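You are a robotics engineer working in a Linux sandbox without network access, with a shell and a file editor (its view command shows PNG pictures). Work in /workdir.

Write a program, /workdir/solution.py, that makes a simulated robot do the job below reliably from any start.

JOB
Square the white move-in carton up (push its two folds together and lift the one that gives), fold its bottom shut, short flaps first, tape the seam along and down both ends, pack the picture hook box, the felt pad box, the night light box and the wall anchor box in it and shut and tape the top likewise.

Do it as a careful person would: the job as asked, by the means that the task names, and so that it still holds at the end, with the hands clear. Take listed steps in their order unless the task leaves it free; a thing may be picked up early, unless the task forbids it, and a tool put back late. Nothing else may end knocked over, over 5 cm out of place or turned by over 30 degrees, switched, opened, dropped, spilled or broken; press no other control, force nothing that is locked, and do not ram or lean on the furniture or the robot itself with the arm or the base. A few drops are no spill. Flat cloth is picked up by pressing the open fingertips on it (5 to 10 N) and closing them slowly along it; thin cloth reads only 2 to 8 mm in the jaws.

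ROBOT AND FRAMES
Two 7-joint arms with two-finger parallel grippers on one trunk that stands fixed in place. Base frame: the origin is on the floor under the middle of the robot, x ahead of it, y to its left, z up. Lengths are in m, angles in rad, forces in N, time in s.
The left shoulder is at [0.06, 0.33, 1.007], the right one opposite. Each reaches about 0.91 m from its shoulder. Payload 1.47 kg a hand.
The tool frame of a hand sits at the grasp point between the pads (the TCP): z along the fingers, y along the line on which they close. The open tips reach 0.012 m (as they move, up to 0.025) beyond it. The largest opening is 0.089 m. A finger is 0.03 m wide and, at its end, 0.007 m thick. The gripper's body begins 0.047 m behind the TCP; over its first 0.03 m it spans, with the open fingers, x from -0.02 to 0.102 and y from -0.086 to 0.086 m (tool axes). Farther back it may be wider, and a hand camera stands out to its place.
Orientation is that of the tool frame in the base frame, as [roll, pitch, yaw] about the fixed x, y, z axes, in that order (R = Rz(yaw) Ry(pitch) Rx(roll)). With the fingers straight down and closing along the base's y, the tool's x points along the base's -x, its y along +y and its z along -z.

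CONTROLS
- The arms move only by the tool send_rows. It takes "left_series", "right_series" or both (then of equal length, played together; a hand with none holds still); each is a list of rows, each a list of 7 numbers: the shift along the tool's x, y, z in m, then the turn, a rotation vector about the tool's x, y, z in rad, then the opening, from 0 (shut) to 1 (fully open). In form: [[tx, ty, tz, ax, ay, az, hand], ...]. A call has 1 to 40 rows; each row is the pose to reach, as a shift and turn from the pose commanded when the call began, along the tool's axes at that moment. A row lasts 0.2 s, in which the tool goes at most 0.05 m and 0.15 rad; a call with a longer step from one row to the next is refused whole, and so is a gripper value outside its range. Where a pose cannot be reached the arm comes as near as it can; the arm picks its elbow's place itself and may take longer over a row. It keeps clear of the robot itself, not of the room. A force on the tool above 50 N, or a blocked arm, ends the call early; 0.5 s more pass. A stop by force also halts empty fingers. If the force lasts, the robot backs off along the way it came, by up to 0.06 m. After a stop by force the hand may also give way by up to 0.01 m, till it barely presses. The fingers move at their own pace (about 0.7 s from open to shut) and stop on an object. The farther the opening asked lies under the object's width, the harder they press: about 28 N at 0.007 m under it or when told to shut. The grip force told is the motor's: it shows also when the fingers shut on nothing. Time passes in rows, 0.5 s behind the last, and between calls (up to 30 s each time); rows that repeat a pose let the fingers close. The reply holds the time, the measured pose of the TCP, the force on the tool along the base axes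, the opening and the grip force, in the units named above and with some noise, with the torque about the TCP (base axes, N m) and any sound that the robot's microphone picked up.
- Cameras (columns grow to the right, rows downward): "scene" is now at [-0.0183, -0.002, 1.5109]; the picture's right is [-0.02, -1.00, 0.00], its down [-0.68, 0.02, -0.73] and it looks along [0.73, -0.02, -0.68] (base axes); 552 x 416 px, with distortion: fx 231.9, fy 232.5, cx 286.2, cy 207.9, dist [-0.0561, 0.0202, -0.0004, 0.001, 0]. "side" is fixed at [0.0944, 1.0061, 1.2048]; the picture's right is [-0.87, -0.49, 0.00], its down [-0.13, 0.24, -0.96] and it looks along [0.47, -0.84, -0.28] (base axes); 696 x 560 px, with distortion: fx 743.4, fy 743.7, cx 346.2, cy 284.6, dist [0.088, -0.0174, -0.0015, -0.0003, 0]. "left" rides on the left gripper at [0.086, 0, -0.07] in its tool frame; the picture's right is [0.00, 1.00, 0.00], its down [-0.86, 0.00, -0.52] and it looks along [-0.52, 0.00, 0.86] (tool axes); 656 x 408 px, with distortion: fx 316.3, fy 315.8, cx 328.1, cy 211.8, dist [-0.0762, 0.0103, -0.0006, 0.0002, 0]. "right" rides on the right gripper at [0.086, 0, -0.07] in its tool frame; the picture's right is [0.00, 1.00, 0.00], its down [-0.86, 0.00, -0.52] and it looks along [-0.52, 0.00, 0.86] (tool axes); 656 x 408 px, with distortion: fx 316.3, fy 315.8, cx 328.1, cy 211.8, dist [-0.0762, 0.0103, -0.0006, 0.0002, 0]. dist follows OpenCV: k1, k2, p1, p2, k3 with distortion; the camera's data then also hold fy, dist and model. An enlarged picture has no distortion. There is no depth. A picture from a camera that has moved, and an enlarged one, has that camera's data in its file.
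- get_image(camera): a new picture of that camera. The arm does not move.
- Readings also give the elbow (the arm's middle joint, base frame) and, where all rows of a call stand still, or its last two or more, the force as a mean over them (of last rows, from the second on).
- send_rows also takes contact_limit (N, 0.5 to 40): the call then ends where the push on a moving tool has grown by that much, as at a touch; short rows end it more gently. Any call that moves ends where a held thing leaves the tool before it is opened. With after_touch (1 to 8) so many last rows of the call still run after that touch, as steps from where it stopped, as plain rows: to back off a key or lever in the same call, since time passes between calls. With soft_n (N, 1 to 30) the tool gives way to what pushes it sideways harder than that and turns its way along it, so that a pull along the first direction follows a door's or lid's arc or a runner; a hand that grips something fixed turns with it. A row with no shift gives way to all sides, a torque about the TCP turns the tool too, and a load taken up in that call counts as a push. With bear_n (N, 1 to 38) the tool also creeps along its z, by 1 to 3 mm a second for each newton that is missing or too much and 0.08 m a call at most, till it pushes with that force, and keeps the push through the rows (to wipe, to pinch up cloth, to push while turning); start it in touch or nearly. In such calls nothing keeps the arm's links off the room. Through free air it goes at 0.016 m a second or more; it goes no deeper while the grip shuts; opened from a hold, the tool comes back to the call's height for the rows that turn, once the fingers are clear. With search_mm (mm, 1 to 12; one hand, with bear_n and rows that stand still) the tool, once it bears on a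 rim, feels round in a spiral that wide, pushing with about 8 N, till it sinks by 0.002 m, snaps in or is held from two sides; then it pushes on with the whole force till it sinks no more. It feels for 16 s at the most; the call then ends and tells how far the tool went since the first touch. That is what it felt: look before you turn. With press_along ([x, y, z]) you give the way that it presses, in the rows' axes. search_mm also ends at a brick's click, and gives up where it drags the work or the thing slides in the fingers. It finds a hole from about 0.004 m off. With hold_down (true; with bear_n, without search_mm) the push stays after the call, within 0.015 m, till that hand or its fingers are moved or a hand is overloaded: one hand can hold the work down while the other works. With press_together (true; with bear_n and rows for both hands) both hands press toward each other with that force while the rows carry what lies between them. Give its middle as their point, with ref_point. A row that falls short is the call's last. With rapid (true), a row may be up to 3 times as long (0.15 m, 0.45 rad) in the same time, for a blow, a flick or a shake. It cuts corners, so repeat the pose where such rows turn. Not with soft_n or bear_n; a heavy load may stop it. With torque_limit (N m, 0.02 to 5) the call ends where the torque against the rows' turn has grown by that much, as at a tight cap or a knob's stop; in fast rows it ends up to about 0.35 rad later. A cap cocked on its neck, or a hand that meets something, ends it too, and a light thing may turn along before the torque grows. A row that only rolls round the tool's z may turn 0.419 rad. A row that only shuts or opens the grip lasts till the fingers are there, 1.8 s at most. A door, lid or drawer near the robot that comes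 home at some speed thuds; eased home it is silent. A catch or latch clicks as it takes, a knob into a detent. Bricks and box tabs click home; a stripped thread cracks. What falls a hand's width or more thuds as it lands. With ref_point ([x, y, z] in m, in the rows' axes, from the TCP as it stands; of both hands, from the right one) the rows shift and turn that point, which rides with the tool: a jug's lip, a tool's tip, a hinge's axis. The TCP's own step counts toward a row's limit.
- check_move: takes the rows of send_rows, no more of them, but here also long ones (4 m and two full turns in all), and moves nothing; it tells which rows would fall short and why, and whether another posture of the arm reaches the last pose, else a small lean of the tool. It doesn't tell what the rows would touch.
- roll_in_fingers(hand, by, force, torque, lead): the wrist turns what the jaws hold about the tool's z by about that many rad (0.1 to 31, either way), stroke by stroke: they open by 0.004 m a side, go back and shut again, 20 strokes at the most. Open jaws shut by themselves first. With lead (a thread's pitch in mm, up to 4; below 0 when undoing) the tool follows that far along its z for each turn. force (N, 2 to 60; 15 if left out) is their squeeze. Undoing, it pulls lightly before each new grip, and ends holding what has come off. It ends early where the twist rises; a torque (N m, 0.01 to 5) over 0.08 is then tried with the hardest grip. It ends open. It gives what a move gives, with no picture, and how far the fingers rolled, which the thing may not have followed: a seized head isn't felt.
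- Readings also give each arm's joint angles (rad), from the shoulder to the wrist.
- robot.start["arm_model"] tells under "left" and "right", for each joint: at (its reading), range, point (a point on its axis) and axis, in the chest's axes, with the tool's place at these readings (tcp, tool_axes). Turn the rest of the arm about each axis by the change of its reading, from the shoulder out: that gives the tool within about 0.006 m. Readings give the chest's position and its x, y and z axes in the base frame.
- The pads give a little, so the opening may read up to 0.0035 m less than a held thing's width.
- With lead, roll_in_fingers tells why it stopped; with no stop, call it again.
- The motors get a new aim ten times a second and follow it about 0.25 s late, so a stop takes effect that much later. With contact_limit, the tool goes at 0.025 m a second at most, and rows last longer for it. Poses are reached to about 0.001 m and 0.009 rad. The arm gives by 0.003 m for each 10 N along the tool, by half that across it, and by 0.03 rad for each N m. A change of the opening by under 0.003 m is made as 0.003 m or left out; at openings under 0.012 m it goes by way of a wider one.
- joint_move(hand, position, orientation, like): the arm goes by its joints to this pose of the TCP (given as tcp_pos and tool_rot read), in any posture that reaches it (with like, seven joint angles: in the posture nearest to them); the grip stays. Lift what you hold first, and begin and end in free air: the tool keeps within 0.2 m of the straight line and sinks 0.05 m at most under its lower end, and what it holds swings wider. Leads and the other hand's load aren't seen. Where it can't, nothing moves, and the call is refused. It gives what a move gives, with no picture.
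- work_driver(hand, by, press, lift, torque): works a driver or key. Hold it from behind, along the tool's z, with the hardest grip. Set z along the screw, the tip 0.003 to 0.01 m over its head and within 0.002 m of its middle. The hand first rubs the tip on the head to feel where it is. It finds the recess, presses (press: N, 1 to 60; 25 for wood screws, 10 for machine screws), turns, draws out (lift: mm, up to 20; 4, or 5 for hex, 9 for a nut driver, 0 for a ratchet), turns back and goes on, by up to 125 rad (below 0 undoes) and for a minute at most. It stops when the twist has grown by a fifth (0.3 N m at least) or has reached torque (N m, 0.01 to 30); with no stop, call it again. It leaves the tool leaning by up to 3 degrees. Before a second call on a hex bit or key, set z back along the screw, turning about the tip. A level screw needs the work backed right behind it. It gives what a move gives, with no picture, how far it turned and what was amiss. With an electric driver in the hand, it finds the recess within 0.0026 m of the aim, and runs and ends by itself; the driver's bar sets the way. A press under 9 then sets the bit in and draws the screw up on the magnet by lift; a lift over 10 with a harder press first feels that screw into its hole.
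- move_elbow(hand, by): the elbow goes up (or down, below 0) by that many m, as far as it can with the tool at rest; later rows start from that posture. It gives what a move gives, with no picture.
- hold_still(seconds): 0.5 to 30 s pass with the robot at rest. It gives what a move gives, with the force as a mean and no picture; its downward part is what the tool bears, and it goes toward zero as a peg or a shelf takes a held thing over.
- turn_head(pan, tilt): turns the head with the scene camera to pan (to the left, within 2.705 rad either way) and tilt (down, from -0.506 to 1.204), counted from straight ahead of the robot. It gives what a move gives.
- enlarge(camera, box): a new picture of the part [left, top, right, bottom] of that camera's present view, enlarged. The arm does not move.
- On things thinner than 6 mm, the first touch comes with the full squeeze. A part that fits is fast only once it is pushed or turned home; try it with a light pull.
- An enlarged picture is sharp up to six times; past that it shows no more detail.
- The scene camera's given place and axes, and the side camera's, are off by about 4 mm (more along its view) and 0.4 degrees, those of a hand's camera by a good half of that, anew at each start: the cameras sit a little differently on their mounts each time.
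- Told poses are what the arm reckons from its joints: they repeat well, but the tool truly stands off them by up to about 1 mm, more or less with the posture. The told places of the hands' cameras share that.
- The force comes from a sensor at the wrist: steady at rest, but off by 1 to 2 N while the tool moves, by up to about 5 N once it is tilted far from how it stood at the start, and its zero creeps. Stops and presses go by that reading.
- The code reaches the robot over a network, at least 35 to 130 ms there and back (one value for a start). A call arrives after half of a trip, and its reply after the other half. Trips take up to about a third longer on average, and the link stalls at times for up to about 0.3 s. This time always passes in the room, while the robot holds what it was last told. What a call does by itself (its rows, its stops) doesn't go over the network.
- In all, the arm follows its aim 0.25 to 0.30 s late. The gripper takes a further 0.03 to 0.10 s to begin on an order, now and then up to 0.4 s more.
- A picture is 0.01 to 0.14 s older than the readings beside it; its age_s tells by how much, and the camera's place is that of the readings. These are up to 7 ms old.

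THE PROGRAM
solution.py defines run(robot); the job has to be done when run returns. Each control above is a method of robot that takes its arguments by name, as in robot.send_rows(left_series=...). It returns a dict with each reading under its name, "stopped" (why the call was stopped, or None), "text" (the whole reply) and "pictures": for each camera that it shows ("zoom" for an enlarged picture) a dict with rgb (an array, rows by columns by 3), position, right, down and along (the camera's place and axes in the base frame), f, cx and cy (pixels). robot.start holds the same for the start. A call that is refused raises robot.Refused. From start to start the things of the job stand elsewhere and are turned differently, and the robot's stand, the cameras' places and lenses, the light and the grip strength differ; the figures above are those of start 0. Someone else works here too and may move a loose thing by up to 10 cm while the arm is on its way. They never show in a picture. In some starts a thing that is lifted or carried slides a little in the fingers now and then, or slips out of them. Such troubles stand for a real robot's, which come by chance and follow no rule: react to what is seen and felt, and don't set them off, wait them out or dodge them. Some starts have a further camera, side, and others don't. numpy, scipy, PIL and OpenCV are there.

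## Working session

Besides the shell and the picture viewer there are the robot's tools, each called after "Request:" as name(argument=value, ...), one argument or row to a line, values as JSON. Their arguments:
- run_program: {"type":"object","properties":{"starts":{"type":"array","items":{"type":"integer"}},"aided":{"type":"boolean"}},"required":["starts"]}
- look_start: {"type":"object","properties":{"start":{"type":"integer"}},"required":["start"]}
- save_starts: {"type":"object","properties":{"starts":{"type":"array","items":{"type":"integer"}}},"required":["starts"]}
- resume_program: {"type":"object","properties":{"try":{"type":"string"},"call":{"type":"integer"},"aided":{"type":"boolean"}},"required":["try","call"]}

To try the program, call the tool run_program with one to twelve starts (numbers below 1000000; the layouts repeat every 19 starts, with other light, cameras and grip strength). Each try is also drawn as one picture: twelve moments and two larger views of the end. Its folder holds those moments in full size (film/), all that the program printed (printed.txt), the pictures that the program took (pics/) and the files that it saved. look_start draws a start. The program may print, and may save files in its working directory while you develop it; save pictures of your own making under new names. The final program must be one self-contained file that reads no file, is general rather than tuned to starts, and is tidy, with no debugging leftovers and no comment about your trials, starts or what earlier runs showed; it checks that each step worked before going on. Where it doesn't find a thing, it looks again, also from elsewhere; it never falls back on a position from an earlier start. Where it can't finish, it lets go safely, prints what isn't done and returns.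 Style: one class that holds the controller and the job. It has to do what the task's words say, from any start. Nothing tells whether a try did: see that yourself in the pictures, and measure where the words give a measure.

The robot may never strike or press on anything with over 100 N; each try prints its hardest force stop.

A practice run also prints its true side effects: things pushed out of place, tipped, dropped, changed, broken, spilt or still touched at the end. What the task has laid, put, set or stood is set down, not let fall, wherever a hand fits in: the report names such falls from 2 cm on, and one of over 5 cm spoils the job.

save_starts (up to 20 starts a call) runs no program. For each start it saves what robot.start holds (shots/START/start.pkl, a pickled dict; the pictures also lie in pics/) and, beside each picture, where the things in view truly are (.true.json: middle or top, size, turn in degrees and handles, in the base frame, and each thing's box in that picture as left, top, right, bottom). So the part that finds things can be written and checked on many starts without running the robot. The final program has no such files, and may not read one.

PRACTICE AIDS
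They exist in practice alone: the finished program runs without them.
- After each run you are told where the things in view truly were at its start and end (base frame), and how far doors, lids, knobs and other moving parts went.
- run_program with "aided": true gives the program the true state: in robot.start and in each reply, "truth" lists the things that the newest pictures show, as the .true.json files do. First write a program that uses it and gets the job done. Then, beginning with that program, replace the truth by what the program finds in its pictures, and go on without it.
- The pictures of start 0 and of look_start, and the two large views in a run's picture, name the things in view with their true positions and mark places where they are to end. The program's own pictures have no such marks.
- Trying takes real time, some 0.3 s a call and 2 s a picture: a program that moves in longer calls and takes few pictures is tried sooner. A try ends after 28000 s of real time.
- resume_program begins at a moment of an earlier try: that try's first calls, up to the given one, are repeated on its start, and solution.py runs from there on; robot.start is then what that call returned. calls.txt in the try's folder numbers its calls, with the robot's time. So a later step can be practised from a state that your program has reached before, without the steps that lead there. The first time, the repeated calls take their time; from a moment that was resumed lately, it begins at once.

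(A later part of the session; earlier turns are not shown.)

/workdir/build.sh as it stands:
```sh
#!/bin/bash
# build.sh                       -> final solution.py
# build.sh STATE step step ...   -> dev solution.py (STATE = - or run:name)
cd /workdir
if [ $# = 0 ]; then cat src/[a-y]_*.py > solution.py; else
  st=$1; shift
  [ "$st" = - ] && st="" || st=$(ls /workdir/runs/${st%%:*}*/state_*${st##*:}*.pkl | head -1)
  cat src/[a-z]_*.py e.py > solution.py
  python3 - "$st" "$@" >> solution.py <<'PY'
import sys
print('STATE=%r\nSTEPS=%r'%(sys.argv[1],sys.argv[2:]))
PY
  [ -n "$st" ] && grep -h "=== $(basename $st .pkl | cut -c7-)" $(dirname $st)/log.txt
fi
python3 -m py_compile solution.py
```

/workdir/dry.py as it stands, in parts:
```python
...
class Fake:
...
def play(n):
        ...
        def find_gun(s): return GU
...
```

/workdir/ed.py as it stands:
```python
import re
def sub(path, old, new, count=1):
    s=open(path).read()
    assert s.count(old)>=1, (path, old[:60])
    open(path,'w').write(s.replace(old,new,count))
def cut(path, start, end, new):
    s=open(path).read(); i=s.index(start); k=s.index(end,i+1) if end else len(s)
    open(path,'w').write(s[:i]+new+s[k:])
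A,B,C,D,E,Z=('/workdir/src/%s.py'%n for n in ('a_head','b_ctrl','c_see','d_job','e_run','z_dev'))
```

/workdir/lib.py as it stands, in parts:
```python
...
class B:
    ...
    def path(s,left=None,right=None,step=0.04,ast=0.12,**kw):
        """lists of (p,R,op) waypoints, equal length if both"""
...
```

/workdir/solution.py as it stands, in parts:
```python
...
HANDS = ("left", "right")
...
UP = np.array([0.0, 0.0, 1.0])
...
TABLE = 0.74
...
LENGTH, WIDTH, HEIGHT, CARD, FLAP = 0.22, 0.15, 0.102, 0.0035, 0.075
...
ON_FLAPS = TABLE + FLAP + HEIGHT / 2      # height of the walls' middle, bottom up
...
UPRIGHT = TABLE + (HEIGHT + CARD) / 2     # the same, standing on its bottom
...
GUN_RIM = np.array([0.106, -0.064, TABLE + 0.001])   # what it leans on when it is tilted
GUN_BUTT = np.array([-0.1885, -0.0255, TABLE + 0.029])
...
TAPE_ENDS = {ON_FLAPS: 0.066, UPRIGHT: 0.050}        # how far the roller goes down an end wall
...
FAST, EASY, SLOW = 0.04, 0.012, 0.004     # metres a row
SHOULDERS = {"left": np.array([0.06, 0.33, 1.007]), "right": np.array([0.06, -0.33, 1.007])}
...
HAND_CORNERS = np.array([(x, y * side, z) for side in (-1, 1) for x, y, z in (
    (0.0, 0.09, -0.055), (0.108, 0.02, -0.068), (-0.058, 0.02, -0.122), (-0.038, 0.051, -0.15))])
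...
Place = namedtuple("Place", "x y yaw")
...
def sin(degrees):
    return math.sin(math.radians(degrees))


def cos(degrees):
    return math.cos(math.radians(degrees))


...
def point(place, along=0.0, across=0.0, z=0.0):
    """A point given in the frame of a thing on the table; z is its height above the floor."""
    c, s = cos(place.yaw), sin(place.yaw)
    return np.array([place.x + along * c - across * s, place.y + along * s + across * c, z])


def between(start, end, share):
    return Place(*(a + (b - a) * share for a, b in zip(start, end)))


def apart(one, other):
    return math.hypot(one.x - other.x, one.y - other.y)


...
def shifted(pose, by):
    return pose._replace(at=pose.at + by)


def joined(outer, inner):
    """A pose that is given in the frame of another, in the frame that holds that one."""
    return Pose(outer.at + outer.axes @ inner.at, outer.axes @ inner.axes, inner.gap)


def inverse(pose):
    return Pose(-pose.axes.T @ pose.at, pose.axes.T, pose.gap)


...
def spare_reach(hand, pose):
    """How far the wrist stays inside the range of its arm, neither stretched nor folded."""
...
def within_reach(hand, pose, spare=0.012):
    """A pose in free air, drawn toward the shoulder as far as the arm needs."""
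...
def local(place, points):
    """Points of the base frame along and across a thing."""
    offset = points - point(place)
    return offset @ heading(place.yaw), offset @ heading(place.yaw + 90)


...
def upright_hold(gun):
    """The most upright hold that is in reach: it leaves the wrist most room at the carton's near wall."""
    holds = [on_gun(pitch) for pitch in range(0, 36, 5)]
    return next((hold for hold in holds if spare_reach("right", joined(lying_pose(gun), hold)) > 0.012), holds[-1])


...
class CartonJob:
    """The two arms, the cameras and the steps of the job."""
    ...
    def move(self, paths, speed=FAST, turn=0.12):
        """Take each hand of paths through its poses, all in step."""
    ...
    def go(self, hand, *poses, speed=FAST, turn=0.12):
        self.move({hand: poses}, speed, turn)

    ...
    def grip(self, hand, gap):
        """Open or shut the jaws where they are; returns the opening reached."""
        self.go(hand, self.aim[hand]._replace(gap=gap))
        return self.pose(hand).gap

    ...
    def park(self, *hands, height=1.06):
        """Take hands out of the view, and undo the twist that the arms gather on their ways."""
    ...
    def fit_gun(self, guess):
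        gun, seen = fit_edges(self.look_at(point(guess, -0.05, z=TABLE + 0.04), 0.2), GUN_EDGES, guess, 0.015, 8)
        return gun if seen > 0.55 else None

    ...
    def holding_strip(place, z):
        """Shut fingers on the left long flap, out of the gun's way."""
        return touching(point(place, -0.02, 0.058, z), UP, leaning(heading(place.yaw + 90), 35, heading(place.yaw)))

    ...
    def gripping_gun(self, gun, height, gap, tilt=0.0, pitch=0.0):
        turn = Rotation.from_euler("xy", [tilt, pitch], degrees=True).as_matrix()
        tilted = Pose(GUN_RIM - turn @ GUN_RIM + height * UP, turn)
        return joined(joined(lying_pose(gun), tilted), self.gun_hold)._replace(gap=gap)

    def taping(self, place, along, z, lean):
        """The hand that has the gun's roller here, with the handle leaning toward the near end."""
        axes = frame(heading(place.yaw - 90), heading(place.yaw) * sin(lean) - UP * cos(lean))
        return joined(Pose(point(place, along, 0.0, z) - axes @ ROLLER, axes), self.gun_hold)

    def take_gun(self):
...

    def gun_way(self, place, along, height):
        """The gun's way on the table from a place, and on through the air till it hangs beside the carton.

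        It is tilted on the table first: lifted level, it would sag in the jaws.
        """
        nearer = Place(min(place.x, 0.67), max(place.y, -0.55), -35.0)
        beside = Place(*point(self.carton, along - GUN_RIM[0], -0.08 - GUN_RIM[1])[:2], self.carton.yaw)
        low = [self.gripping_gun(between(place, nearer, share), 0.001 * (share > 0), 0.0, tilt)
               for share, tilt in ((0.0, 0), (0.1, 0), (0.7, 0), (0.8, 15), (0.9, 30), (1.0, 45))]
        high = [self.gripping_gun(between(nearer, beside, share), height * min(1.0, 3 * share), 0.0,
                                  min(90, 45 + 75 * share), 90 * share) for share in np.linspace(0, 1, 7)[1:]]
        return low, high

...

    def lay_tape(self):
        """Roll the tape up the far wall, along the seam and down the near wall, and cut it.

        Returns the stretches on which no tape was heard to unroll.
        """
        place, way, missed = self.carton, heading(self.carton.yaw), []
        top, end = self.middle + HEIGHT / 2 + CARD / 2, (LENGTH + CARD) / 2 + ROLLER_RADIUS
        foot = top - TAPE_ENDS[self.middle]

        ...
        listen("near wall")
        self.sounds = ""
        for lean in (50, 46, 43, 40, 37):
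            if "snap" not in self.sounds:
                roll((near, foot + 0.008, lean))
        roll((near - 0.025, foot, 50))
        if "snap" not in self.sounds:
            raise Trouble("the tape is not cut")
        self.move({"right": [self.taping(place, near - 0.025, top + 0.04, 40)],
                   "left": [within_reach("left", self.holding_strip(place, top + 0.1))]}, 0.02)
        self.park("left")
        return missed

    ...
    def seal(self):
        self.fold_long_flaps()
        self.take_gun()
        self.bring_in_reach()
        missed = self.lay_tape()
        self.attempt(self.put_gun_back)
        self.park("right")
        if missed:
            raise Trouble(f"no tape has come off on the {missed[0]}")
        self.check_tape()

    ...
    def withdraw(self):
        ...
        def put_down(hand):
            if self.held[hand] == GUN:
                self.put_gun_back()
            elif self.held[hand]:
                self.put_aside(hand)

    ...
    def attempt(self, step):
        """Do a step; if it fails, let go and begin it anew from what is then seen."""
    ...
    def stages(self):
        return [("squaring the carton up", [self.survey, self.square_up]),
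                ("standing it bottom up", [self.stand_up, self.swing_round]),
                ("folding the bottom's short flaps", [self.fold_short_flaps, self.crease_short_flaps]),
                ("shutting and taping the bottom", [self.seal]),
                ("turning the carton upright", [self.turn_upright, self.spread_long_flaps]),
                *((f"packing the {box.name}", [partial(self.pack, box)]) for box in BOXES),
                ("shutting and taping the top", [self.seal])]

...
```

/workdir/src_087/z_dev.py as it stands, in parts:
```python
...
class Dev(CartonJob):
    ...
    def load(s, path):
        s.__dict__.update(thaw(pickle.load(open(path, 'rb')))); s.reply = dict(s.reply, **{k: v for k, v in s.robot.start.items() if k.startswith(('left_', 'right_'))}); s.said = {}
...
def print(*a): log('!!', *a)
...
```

```bash
cd /workdir && python3 - <<'E'
from ed import *
cut(D,'    def gun_way(self','    def lay_tape(self','''    def gun_way(self, place, along, height, pitch=90, slide=0.0):
        """The gun's way on the table from a place, and on through the air till it hangs beside the carton.

        It is tilted on the table first: lifted level, it would sag in the jaws. With slide it stays down for longer.
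        """
        beside = Place(*point(self.carton, along - GUN_RIM[0], -0.08 - GUN_RIM[1])[:2], self.carton.yaw)
        nearer = between(Place(min(place.x, 0.67), max(place.y, -0.55), -35.0), beside, slide)
        low = [self.gripping_gun(between(place, nearer, share), 0.001 * (share > 0), 0.0, tilt)
               for share, tilt in ((0.0, 0), (0.1, 0), (0.7, 0), (0.8, 15), (0.9, 30), (1.0, 45))]
        high = [self.gripping_gun(between(nearer, beside, share), height * min(1.0, 3 * share), 0.0,
                                  min(90, 45 + pitch * share / 1.2), pitch * share) for share in np.arange(1, 7) / 6]
        return low, high

    def put_gun_back(self, low, high=()):
        """Take the gun backward along a way that begins at its home, and let go of it there."""
        self.go("right", *high[::-1], speed=0.025, turn=0.09)
        self.held["right"] = None
        self.go("right", *low[::-1], speed=EASY, turn=0.07)
        self.grip("right", 0.06)
        self.go("right", within_reach("right", shifted(self.aim["right"], 0.12 * UP)))
        self.gun = self.gun_home

    def return_gun(self):
        """From the near wall the gun goes aside and straight down to the table, where a slip does no harm."""
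        if self.held["right"]:
            self.put_gun_back(*self.gun_way(self.gun_home, -0.165, 0.045, 55, 0.4))
        self.park(*HANDS)

    def fetch_gun(self):
        """See that the gun is back in its place; if it has got no farther than halfway, slide it there."""
        self.gun = self.fit_gun(self.gun_home) or self.find_gun()
        if apart(self.gun, self.gun_home) > 0.04:
            self.take_gun()
            self.put_gun_back([self.gripping_gun(between(self.gun_home, self.gun, share), 0.001 * (share > 0), 0.0)
                               for share in np.linspace(0, 1, 9)])
            self.park("right")

''')
sub(D,'''        self.move({"right": [self.taping(place, near - 0.025, top + 0.04, 40)],
                   "left": [within_reach("left", self.holding_strip(place, top + 0.1))]}, 0.02)
        self.park("left")
''','''        self.go("right", self.taping(place, near - 0.035, foot, 35), speed=EASY, turn=0.07)
''')
sub(D,'''        self.attempt(self.put_gun_back)
        self.park("right")
''','''        self.attempt(self.return_gun)
''')
sub(D,'if it has got no farther than halfway, slide it there','if it has slipped out on the way, slide it there')
sub(E,'''                self.put_gun_back()''','''                self.put_gun_back(*self.gun_way(self.gun_home, 0.05, self.middle + 0.11 - TABLE))''')
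sub(E,'''                ("shutting and taping the bottom", [self.seal]),
                ("turning the carton upright", [self.turn_upright, self.spread_long_flaps]),''','''                ("shutting and taping the bottom", [self.seal]),
                ("turning the carton upright", [self.fetch_gun, self.turn_upright, self.spread_long_flaps]),''')
sub(E,'''                ("shutting and taping the top", [self.seal])]''','''                ("shutting and taping the top", [self.seal]),
                ("putting the tape gun back", [self.fetch_gun])]''')
E
cat > clear.py <<'E'
# clearances of the gun's way back
import pickle,sys
exec(open('/workdir/dry.py').read().split('def play(n)')[0])
sys.path.insert(0,'/workdir'); from kin import ARM
LAY={n:(Place(*a),Place(*b)) for n,(a,b) in pickle.load(open('/workdir/lay.pkl','rb')).items()}
SP={0:(.63,-.15,-14),1:(.59,-.12,-22),3:(.6,-.18,-10),4:(.61,-.13,-22),9:(.58,-.22,-10),11:(.54,-.28,-14),13:(.59,-.21,-10),14:(.57,-.2,-6),15:(.62,-.16,-22),16:(.64,-.13,-14),18:(.63,-.16,-14),8:(.63,-.15,-14),17:(.55,-.22,2)}
GP=np.array([[.054*cos(a),.054*sin(a),TABLE+z] for a in range(0,360,20) for z in(.003,.055)]+[[x,y,TABLE+z] for x in(-.1885,-.12,-.06) for y in(-.0375,-.0135) for z in(.018,.04)]+[[.108+.0125*cos(a),-.0595+.0125*sin(a),TABLE+z] for a in range(0,360,45) for z in(.003,.057)]+[[.097,-.0355,TABLE+z] for z in(.003,.057)])
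HP=np.vstack([HAND_CORNERS*[1,.75,1],[[x,y,z] for x in(-.05,.05) for y in(-.05,.05) for z in(-.2,-.25)]])
j=CartonJob(Fake(0))
for n,sp in SP.items():
  for mid in(ON_FLAPS,UPRIGHT):
    j.carton=c=Place(*sp); j.middle=mid; j.gun_home=g=LAY[n][1]; j.gun_hold=upright_hold(g); top=mid+HEIGHT/2; foot=top-TAPE_ENDS[mid]
    low,high=j.gun_way(g,-0.165,0.045,55,0.4); j.aim['right']=j.taping(c,-.149,foot,50)
    rows=j.rows({'right':[j.taping(c,-.159,foot,35),*high[::-1],*low[::-1]]},.02,.07); R=[]
    q,_=ARM['right'].ik(*j.aim['right'][:2],[-.5,-.1,.6,2.8,1.9,1.5,-.5],300); Q=[]
    for r in rows:
        p=r['right']; G_=joined(p,inverse(j.gun_hold)); gp=G_.at+GP@G_.axes.T; hp=p.at+HP@p.axes.T
        def d(P): a,b=local(c,P); return np.linalg.norm(np.maximum(np.c_[abs(a)-.112,abs(b)-.077,P[:,2]-top],0),axis=1).min()
        q,e=ARM['right'].ik(p.at,p.axes,q); Q.append(q)
        R.append((d(gp),d(hp),gp[:,2].min()-TABLE,hp[:,2].min()-TABLE,spare_reach('right',p),np.linalg.norm(G_.at+G_.axes@GUN_BUTT-SHOULDERS['right']),-e))
    Q=np.array(Q); print(n,mid==UPRIGHT,len(rows),'pitch %.0f'%math.degrees(math.acos(-j.gun_hold.axes[2,2])),np.round(np.min(R,0),3),'J4 %.2f J5 %.2f J6 %.2f..%.2f'%(Q[:,3].max(),Q[:,4].max(),Q[:,5].min(),Q[:,5].max()))
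E
./build.sh - 0: && python3 -W ignore clear.py; cp v/final_086.py solution.py
```

```text
0 False 55 pitch 0 [ 0.009  0.06  -0.002  0.045  0.019  0.257 -0.   ] J4 2.89 J5 1.88 J6 0.57..1.70
0 True 54 pitch 0 [ 0.026  0.071 -0.002  0.045  0.019  0.257 -0.   ] J4 2.86 J5 1.85 J6 0.57..1.70
1 False 55 pitch 0 [ 0.009  0.06  -0.002  0.045 -0.02   0.261 -0.007] J4 3.14 J5 2.45 J6 0.50..1.64
1 True 54 pitch 0 [ 0.026  0.071 -0.002  0.045 -0.02   0.261 -0.007] J4 3.14 J5 2.45 J6 0.50..1.64
3 False 55 pitch 0 [ 0.009  0.06  -0.002  0.045  0.04   0.223 -0.   ] J4 2.92 J5 1.59 J6 0.57..1.80
3 True 54 pitch 0 [ 0.026  0.071 -0.002  0.045  0.043  0.223 -0.   ] J4 2.90 J5 1.55 J6 0.57..1.79
4 False 55 pitch 0 [ 0.009  0.06  -0.002  0.045  0.001  0.269 -0.   ] J4 3.07 J5 2.36 J6 0.50..1.63
4 True 54 pitch 0 [ 0.026  0.071 -0.002  0.045  0.001  0.269 -0.   ] J4 3.07 J5 2.35 J6 0.50..1.63
9 False 52 pitch 0 [ 0.009  0.06  -0.002  0.045  0.036  0.194 -0.   ] J4 2.93 J5 1.41 J6 0.51..1.87
9 True 51 pitch 0 [ 0.026  0.071 -0.002  0.045  0.043  0.194 -0.   ] J4 2.91 J5 1.38 J6 0.51..1.85
11 False 53 pitch 0 [ 0.009  0.06  -0.002  0.045  0.018  0.159 -0.   ] J4 3.00 J5 1.22 J6 0.50..1.97
11 True 52 pitch 0 [ 0.023  0.071 -0.002  0.045  0.025  0.159 -0.   ] J4 2.99 J5 1.18 J6 0.50..1.92
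13 False 53 pitch 0 [ 0.009  0.06  -0.002  0.045  0.04   0.211 -0.   ] J4 2.92 J5 1.46 J6 0.56..1.84
13 True 52 pitch 0 [ 0.026  0.071 -0.002  0.045  0.047  0.211 -0.   ] J4 2.90 J5 1.43 J6 0.56..1.83
14 False 54 pitch 0 [ 0.009  0.06  -0.002  0.045  0.042  0.195 -0.   ] J4 2.91 J5 1.35 J6 0.57..1.90
14 True 53 pitch 0 [ 0.026  0.071 -0.002  0.045  0.042  0.195 -0.   ] J4 2.89 J5 1.31 J6 0.57..1.87
15 False 60 pitch 10 [ 0.009  0.076 -0.002  0.045 -0.01   0.267 -0.   ] J4 3.10 J5 2.33 J6 0.29..1.48
15 True 59 pitch 10 [ 0.026  0.086 -0.002  0.045 -0.01   0.267 -0.   ] J4 3.10 J5 2.42 J6 0.29..1.49
16 False 55 pitch 0 [ 0.009  0.06  -0.002  0.045  0.024  0.271 -0.   ] J4 2.85 J5 1.95 J6 0.57..1.66
16 True 54 pitch 0 [ 0.026  0.071 -0.002  0.045  0.024  0.271 -0.   ] J4 2.82 J5 1.92 J6 0.57..1.66
18 False 54 pitch 0 [ 0.009  0.06  -0.002  0.045  0.032  0.257 -0.   ] J4 2.89 J5 1.84 J6 0.55..1.71
18 True 53 pitch 0 [ 0.026  0.071 -0.002  0.045  0.032  0.257 -0.   ] J4 2.86 J5 1.80 J6 0.55..1.71
8 False 55 pitch 0 [ 0.009  0.06  -0.002  0.045  0.027  0.26  -0.   ] J4 2.89 J5 1.88 J6 0.56..1.70
8 True 54 pitch 0 [ 0.026  0.071 -0.002  0.045  0.027  0.26  -0.   ] J4 2.86 J5 1.85 J6 0.56..1.70
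17 False 52 pitch 0 [ 0.009  0.06  -0.002  0.045  0.096  0.189 -0.   ] J4 2.74 J5 1.06 J6 0.53..2.01
17 True 51 pitch 0 [ 0.026  0.071 -0.002  0.045  0.101  0.179 -0.   ] J4 2.74 J5 1.01 J6 0.53..1.97
```

```bash
cd /workdir && cmp solution.py v/final_086.py && diff -r src src_087 | head -5; python3 - <<'E'
from ed import *
sub(D,'''        high = [self.gripping_gun(between(nearer, beside, share), height * min(1.0, 3 * share), 0.0,
                                  min(90, 45 + pitch * share / 1.2), pitch * share) for share in np.arange(1, 7) / 6]''','''        high = [self.gripping_gun(between(nearer, beside, share), np.interp(share, [0, 1 / 3, 1], [0, 0.055, height]),
                                  0.0, min(90, 45 + pitch * share / 1.2), pitch * share)
                for share in np.linspace(0, 1, 7)[1:]]''')
sub(D,'''            self.put_gun_back(*self.gun_way(self.gun_home, -0.165, 0.045, 55, 0.4))''','''            foot = self.middle + HEIGHT / 2 - TAPE_ENDS[self.middle]
            self.put_gun_back(*self.gun_way(self.gun_home, -0.17, foot - TABLE, 72, 0.4))''')
sub(D,'self.taping(place, near - 0.035, foot, 35)','self.taping(place, near - 0.04, foot, 22)')
s=open('clear.py').read()
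s=s.replace('j.gun_way(g,-0.165,0.045,55,0.4)','j.gun_way(g,-0.17,foot-TABLE,72,0.4)').replace('j.taping(c,-.159,foot,35)','j.taping(c,-.164,foot,22)')
open('clear.py','w').write(s)
E
./build.sh - 0: && python3 -W ignore clear.py; cp v/final_086.py solution.py
```

```text
diff -r src/b_ctrl.py src_087/b_ctrl.py
129c129
<     def press(self, hand, direction, newtons, limit, give=0.0008, excess=0.2):
---
>     def press(self, hand, direction, newtons, limit, give=0.0008):
0 False 62 pitch 0 [ 0.014  0.048 -0.002  0.045  0.019  0.268 -0.   ] J4 2.88 J5 1.88 J6 0.57..1.78
0 True 62 pitch 0 [ 0.025  0.059 -0.002  0.045  0.019  0.268 -0.   ] J4 2.85 J5 1.84 J6 0.57..1.71
1 False 62 pitch 0 [ 0.014  0.048 -0.002  0.045  0.024  0.264 -0.   ] J4 3.01 J5 2.45 J6 0.50..1.66
1 True 62 pitch 0 [ 0.025  0.059 -0.002  0.045  0.024  0.264 -0.   ] J4 2.99 J5 2.44 J6 0.50..1.66
3 False 62 pitch 0 [ 0.014  0.048 -0.002  0.045  0.042  0.243 -0.   ] J4 2.92 J5 1.59 J6 0.56..1.89
3 True 62 pitch 0 [ 0.025  0.059 -0.002  0.045  0.043  0.244 -0.   ] J4 2.89 J5 1.55 J6 0.56..1.81
4 False 61 pitch 0 [ 0.014  0.048 -0.002  0.045  0.043  0.273 -0.   ] J4 2.96 J5 2.35 J6 0.50..1.67
4 True 61 pitch 0 [ 0.025  0.059 -0.002  0.045  0.045  0.273 -0.   ] J4 2.94 J5 2.34 J6 0.50..1.65
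9 False 59 pitch 0 [ 0.014  0.048 -0.002  0.045  0.038  0.217 -0.   ] J4 2.92 J5 1.44 J6 0.50..1.96
9 True 59 pitch 0 [ 0.025  0.059 -0.002  0.045  0.045  0.217 -0.   ] J4 2.91 J5 1.40 J6 0.50..1.87
11 False 60 pitch 0 [ 0.014  0.048 -0.002  0.045  0.019  0.193 -0.   ] J4 2.99 J5 1.29 J6 0.50..2.05
11 True 60 pitch 0 [ 0.024  0.059 -0.002  0.045  0.026  0.192 -0.   ] J4 2.98 J5 1.25 J6 0.50..1.93
13 False 60 pitch 0 [ 0.014  0.048 -0.002  0.045  0.042  0.236 -0.   ] J4 2.91 J5 1.48 J6 0.56..1.94
13 True 60 pitch 0 [ 0.025  0.059 -0.002  0.045  0.049  0.236 -0.   ] J4 2.89 J5 1.45 J6 0.56..1.85
14 False 62 pitch 0 [ 0.014  0.048 -0.002  0.045  0.042  0.224 -0.   ] J4 2.90 J5 1.39 J6 0.56..1.99
14 True 62 pitch 0 [ 0.025  0.059 -0.002  0.045  0.042  0.224 -0.   ] J4 2.89 J5 1.35 J6 0.56..1.89
15 False 66 pitch 10 [ 0.014  0.062 -0.002  0.045  0.02   0.273 -0.   ] J4 2.99 J5 2.33 J6 0.30..1.51
15 True 66 pitch 10 [ 0.025  0.073 -0.002  0.045  0.02   0.274 -0.   ] J4 3.00 J5 2.42 J6 0.29..1.51
16 False 62 pitch 0 [ 0.014  0.048 -0.002  0.045  0.024  0.279 -0.   ] J4 2.84 J5 1.95 J6 0.57..1.74
16 True 62 pitch 0 [ 0.025  0.059 -0.002  0.045  0.024  0.279 -0.   ] J4 2.81 J5 1.91 J6 0.56..1.68
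18 False 61 pitch 0 [ 0.014  0.048 -0.002  0.045  0.032  0.268 -0.   ] J4 2.88 J5 1.84 J6 0.55..1.78
18 True 61 pitch 0 [ 0.025  0.059 -0.002  0.045  0.032  0.269 -0.   ] J4 2.85 J5 1.80 J6 0.55..1.72
8 False 62 pitch 0 [ 0.014  0.048 -0.002  0.045  0.027  0.27  -0.   ] J4 2.88 J5 1.88 J6 0.56..1.77
8 True 62 pitch 0 [ 0.025  0.059 -0.002  0.045  0.027  0.27  -0.   ] J4 2.85 J5 1.84 J6 0.56..1.71
17 False 59 pitch 0 [ 0.014  0.048 -0.002  0.045  0.097  0.194 -0.   ] J4 2.73 J5 1.13 J6 0.53..2.09
17 True 59 pitch 0 [ 0.025  0.059 -0.002  0.045  0.102  0.181 -0.   ] J4 2.73 J5 1.08 J6 0.53..1.99
```

```bash
cd /workdir; ./build.sh - 0: && python3 -W ignore dry.py 2>&1 | cut -c1-200; awk 'length>120' src/[a-e]_*.py | head
```

```text
0 357 sw=(0.63,-0.15,-14.0) tu=(0.63,-0.15,-14.0)
1 352 sw=(0.59,-0.12,-22.0) tu=(0.59,-0.12,-22.0)
2 350 sw=(0.63,-0.15,-14.0) tu=(0.63,-0.15,-14.0)
3 372 sw=(0.62,-0.18,-14.0) tu=(0.6,-0.18,-10.0) aside walll=(0.58,0.28,-20.0)
4 352 sw=(0.61,-0.13,-22.0) tu=(0.61,-0.15,-14.0)
5 374 sw=(0.64,-0.14,-14.0) tu=(0.64,-0.13,-14.0) aside nighl=(0.62,0.26,-20.0) aside walll=(0.62,0.26,-20.0)
6 346 stand_up.l=(-0.0,0.92) sw=(0.63,-0.15,-14.0) tu=(0.63,-0.15,-14.0)
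7 353 sw=(0.63,-0.15,-14.0) tu=(0.62,-0.15,-14.0)
8 361 sw=(0.63,-0.15,-14.0) tu=(0.63,-0.15,-14.0)
9 358 sw=(0.61,-0.21,-14.0) tu=(0.58,-0.22,-10.0)
10 358 sw=(0.62,-0.15,-14.0) tu=(0.62,-0.15,-14.0)
11 362 sw=(0.58,-0.27,-14.0) tu=(0.54,-0.28,-14.0)
12 354 sw=(0.63,-0.15,-14.0) tu=(0.63,-0.15,-14.0)
13 361 sw=(0.61,-0.21,-14.0) tu=(0.59,-0.21,-10.0)
14 362 sw=(0.62,-0.2,-14.0) tu=(0.59,-0.2,-10.0)
15 358 sw=(0.64,-0.16,-14.0) tu=(0.62,-0.16,-22.0)
16 345 sw=(0.64,-0.14,-14.0) tu=(0.64,-0.13,-14.0)
17 354 sw=(0.63,-0.15,-14.0) tu=(0.62,-0.15,-14.0)
18 356 sw=(0.64,-0.17,-14.0) tu=(0.63,-0.16,-14.0)
```

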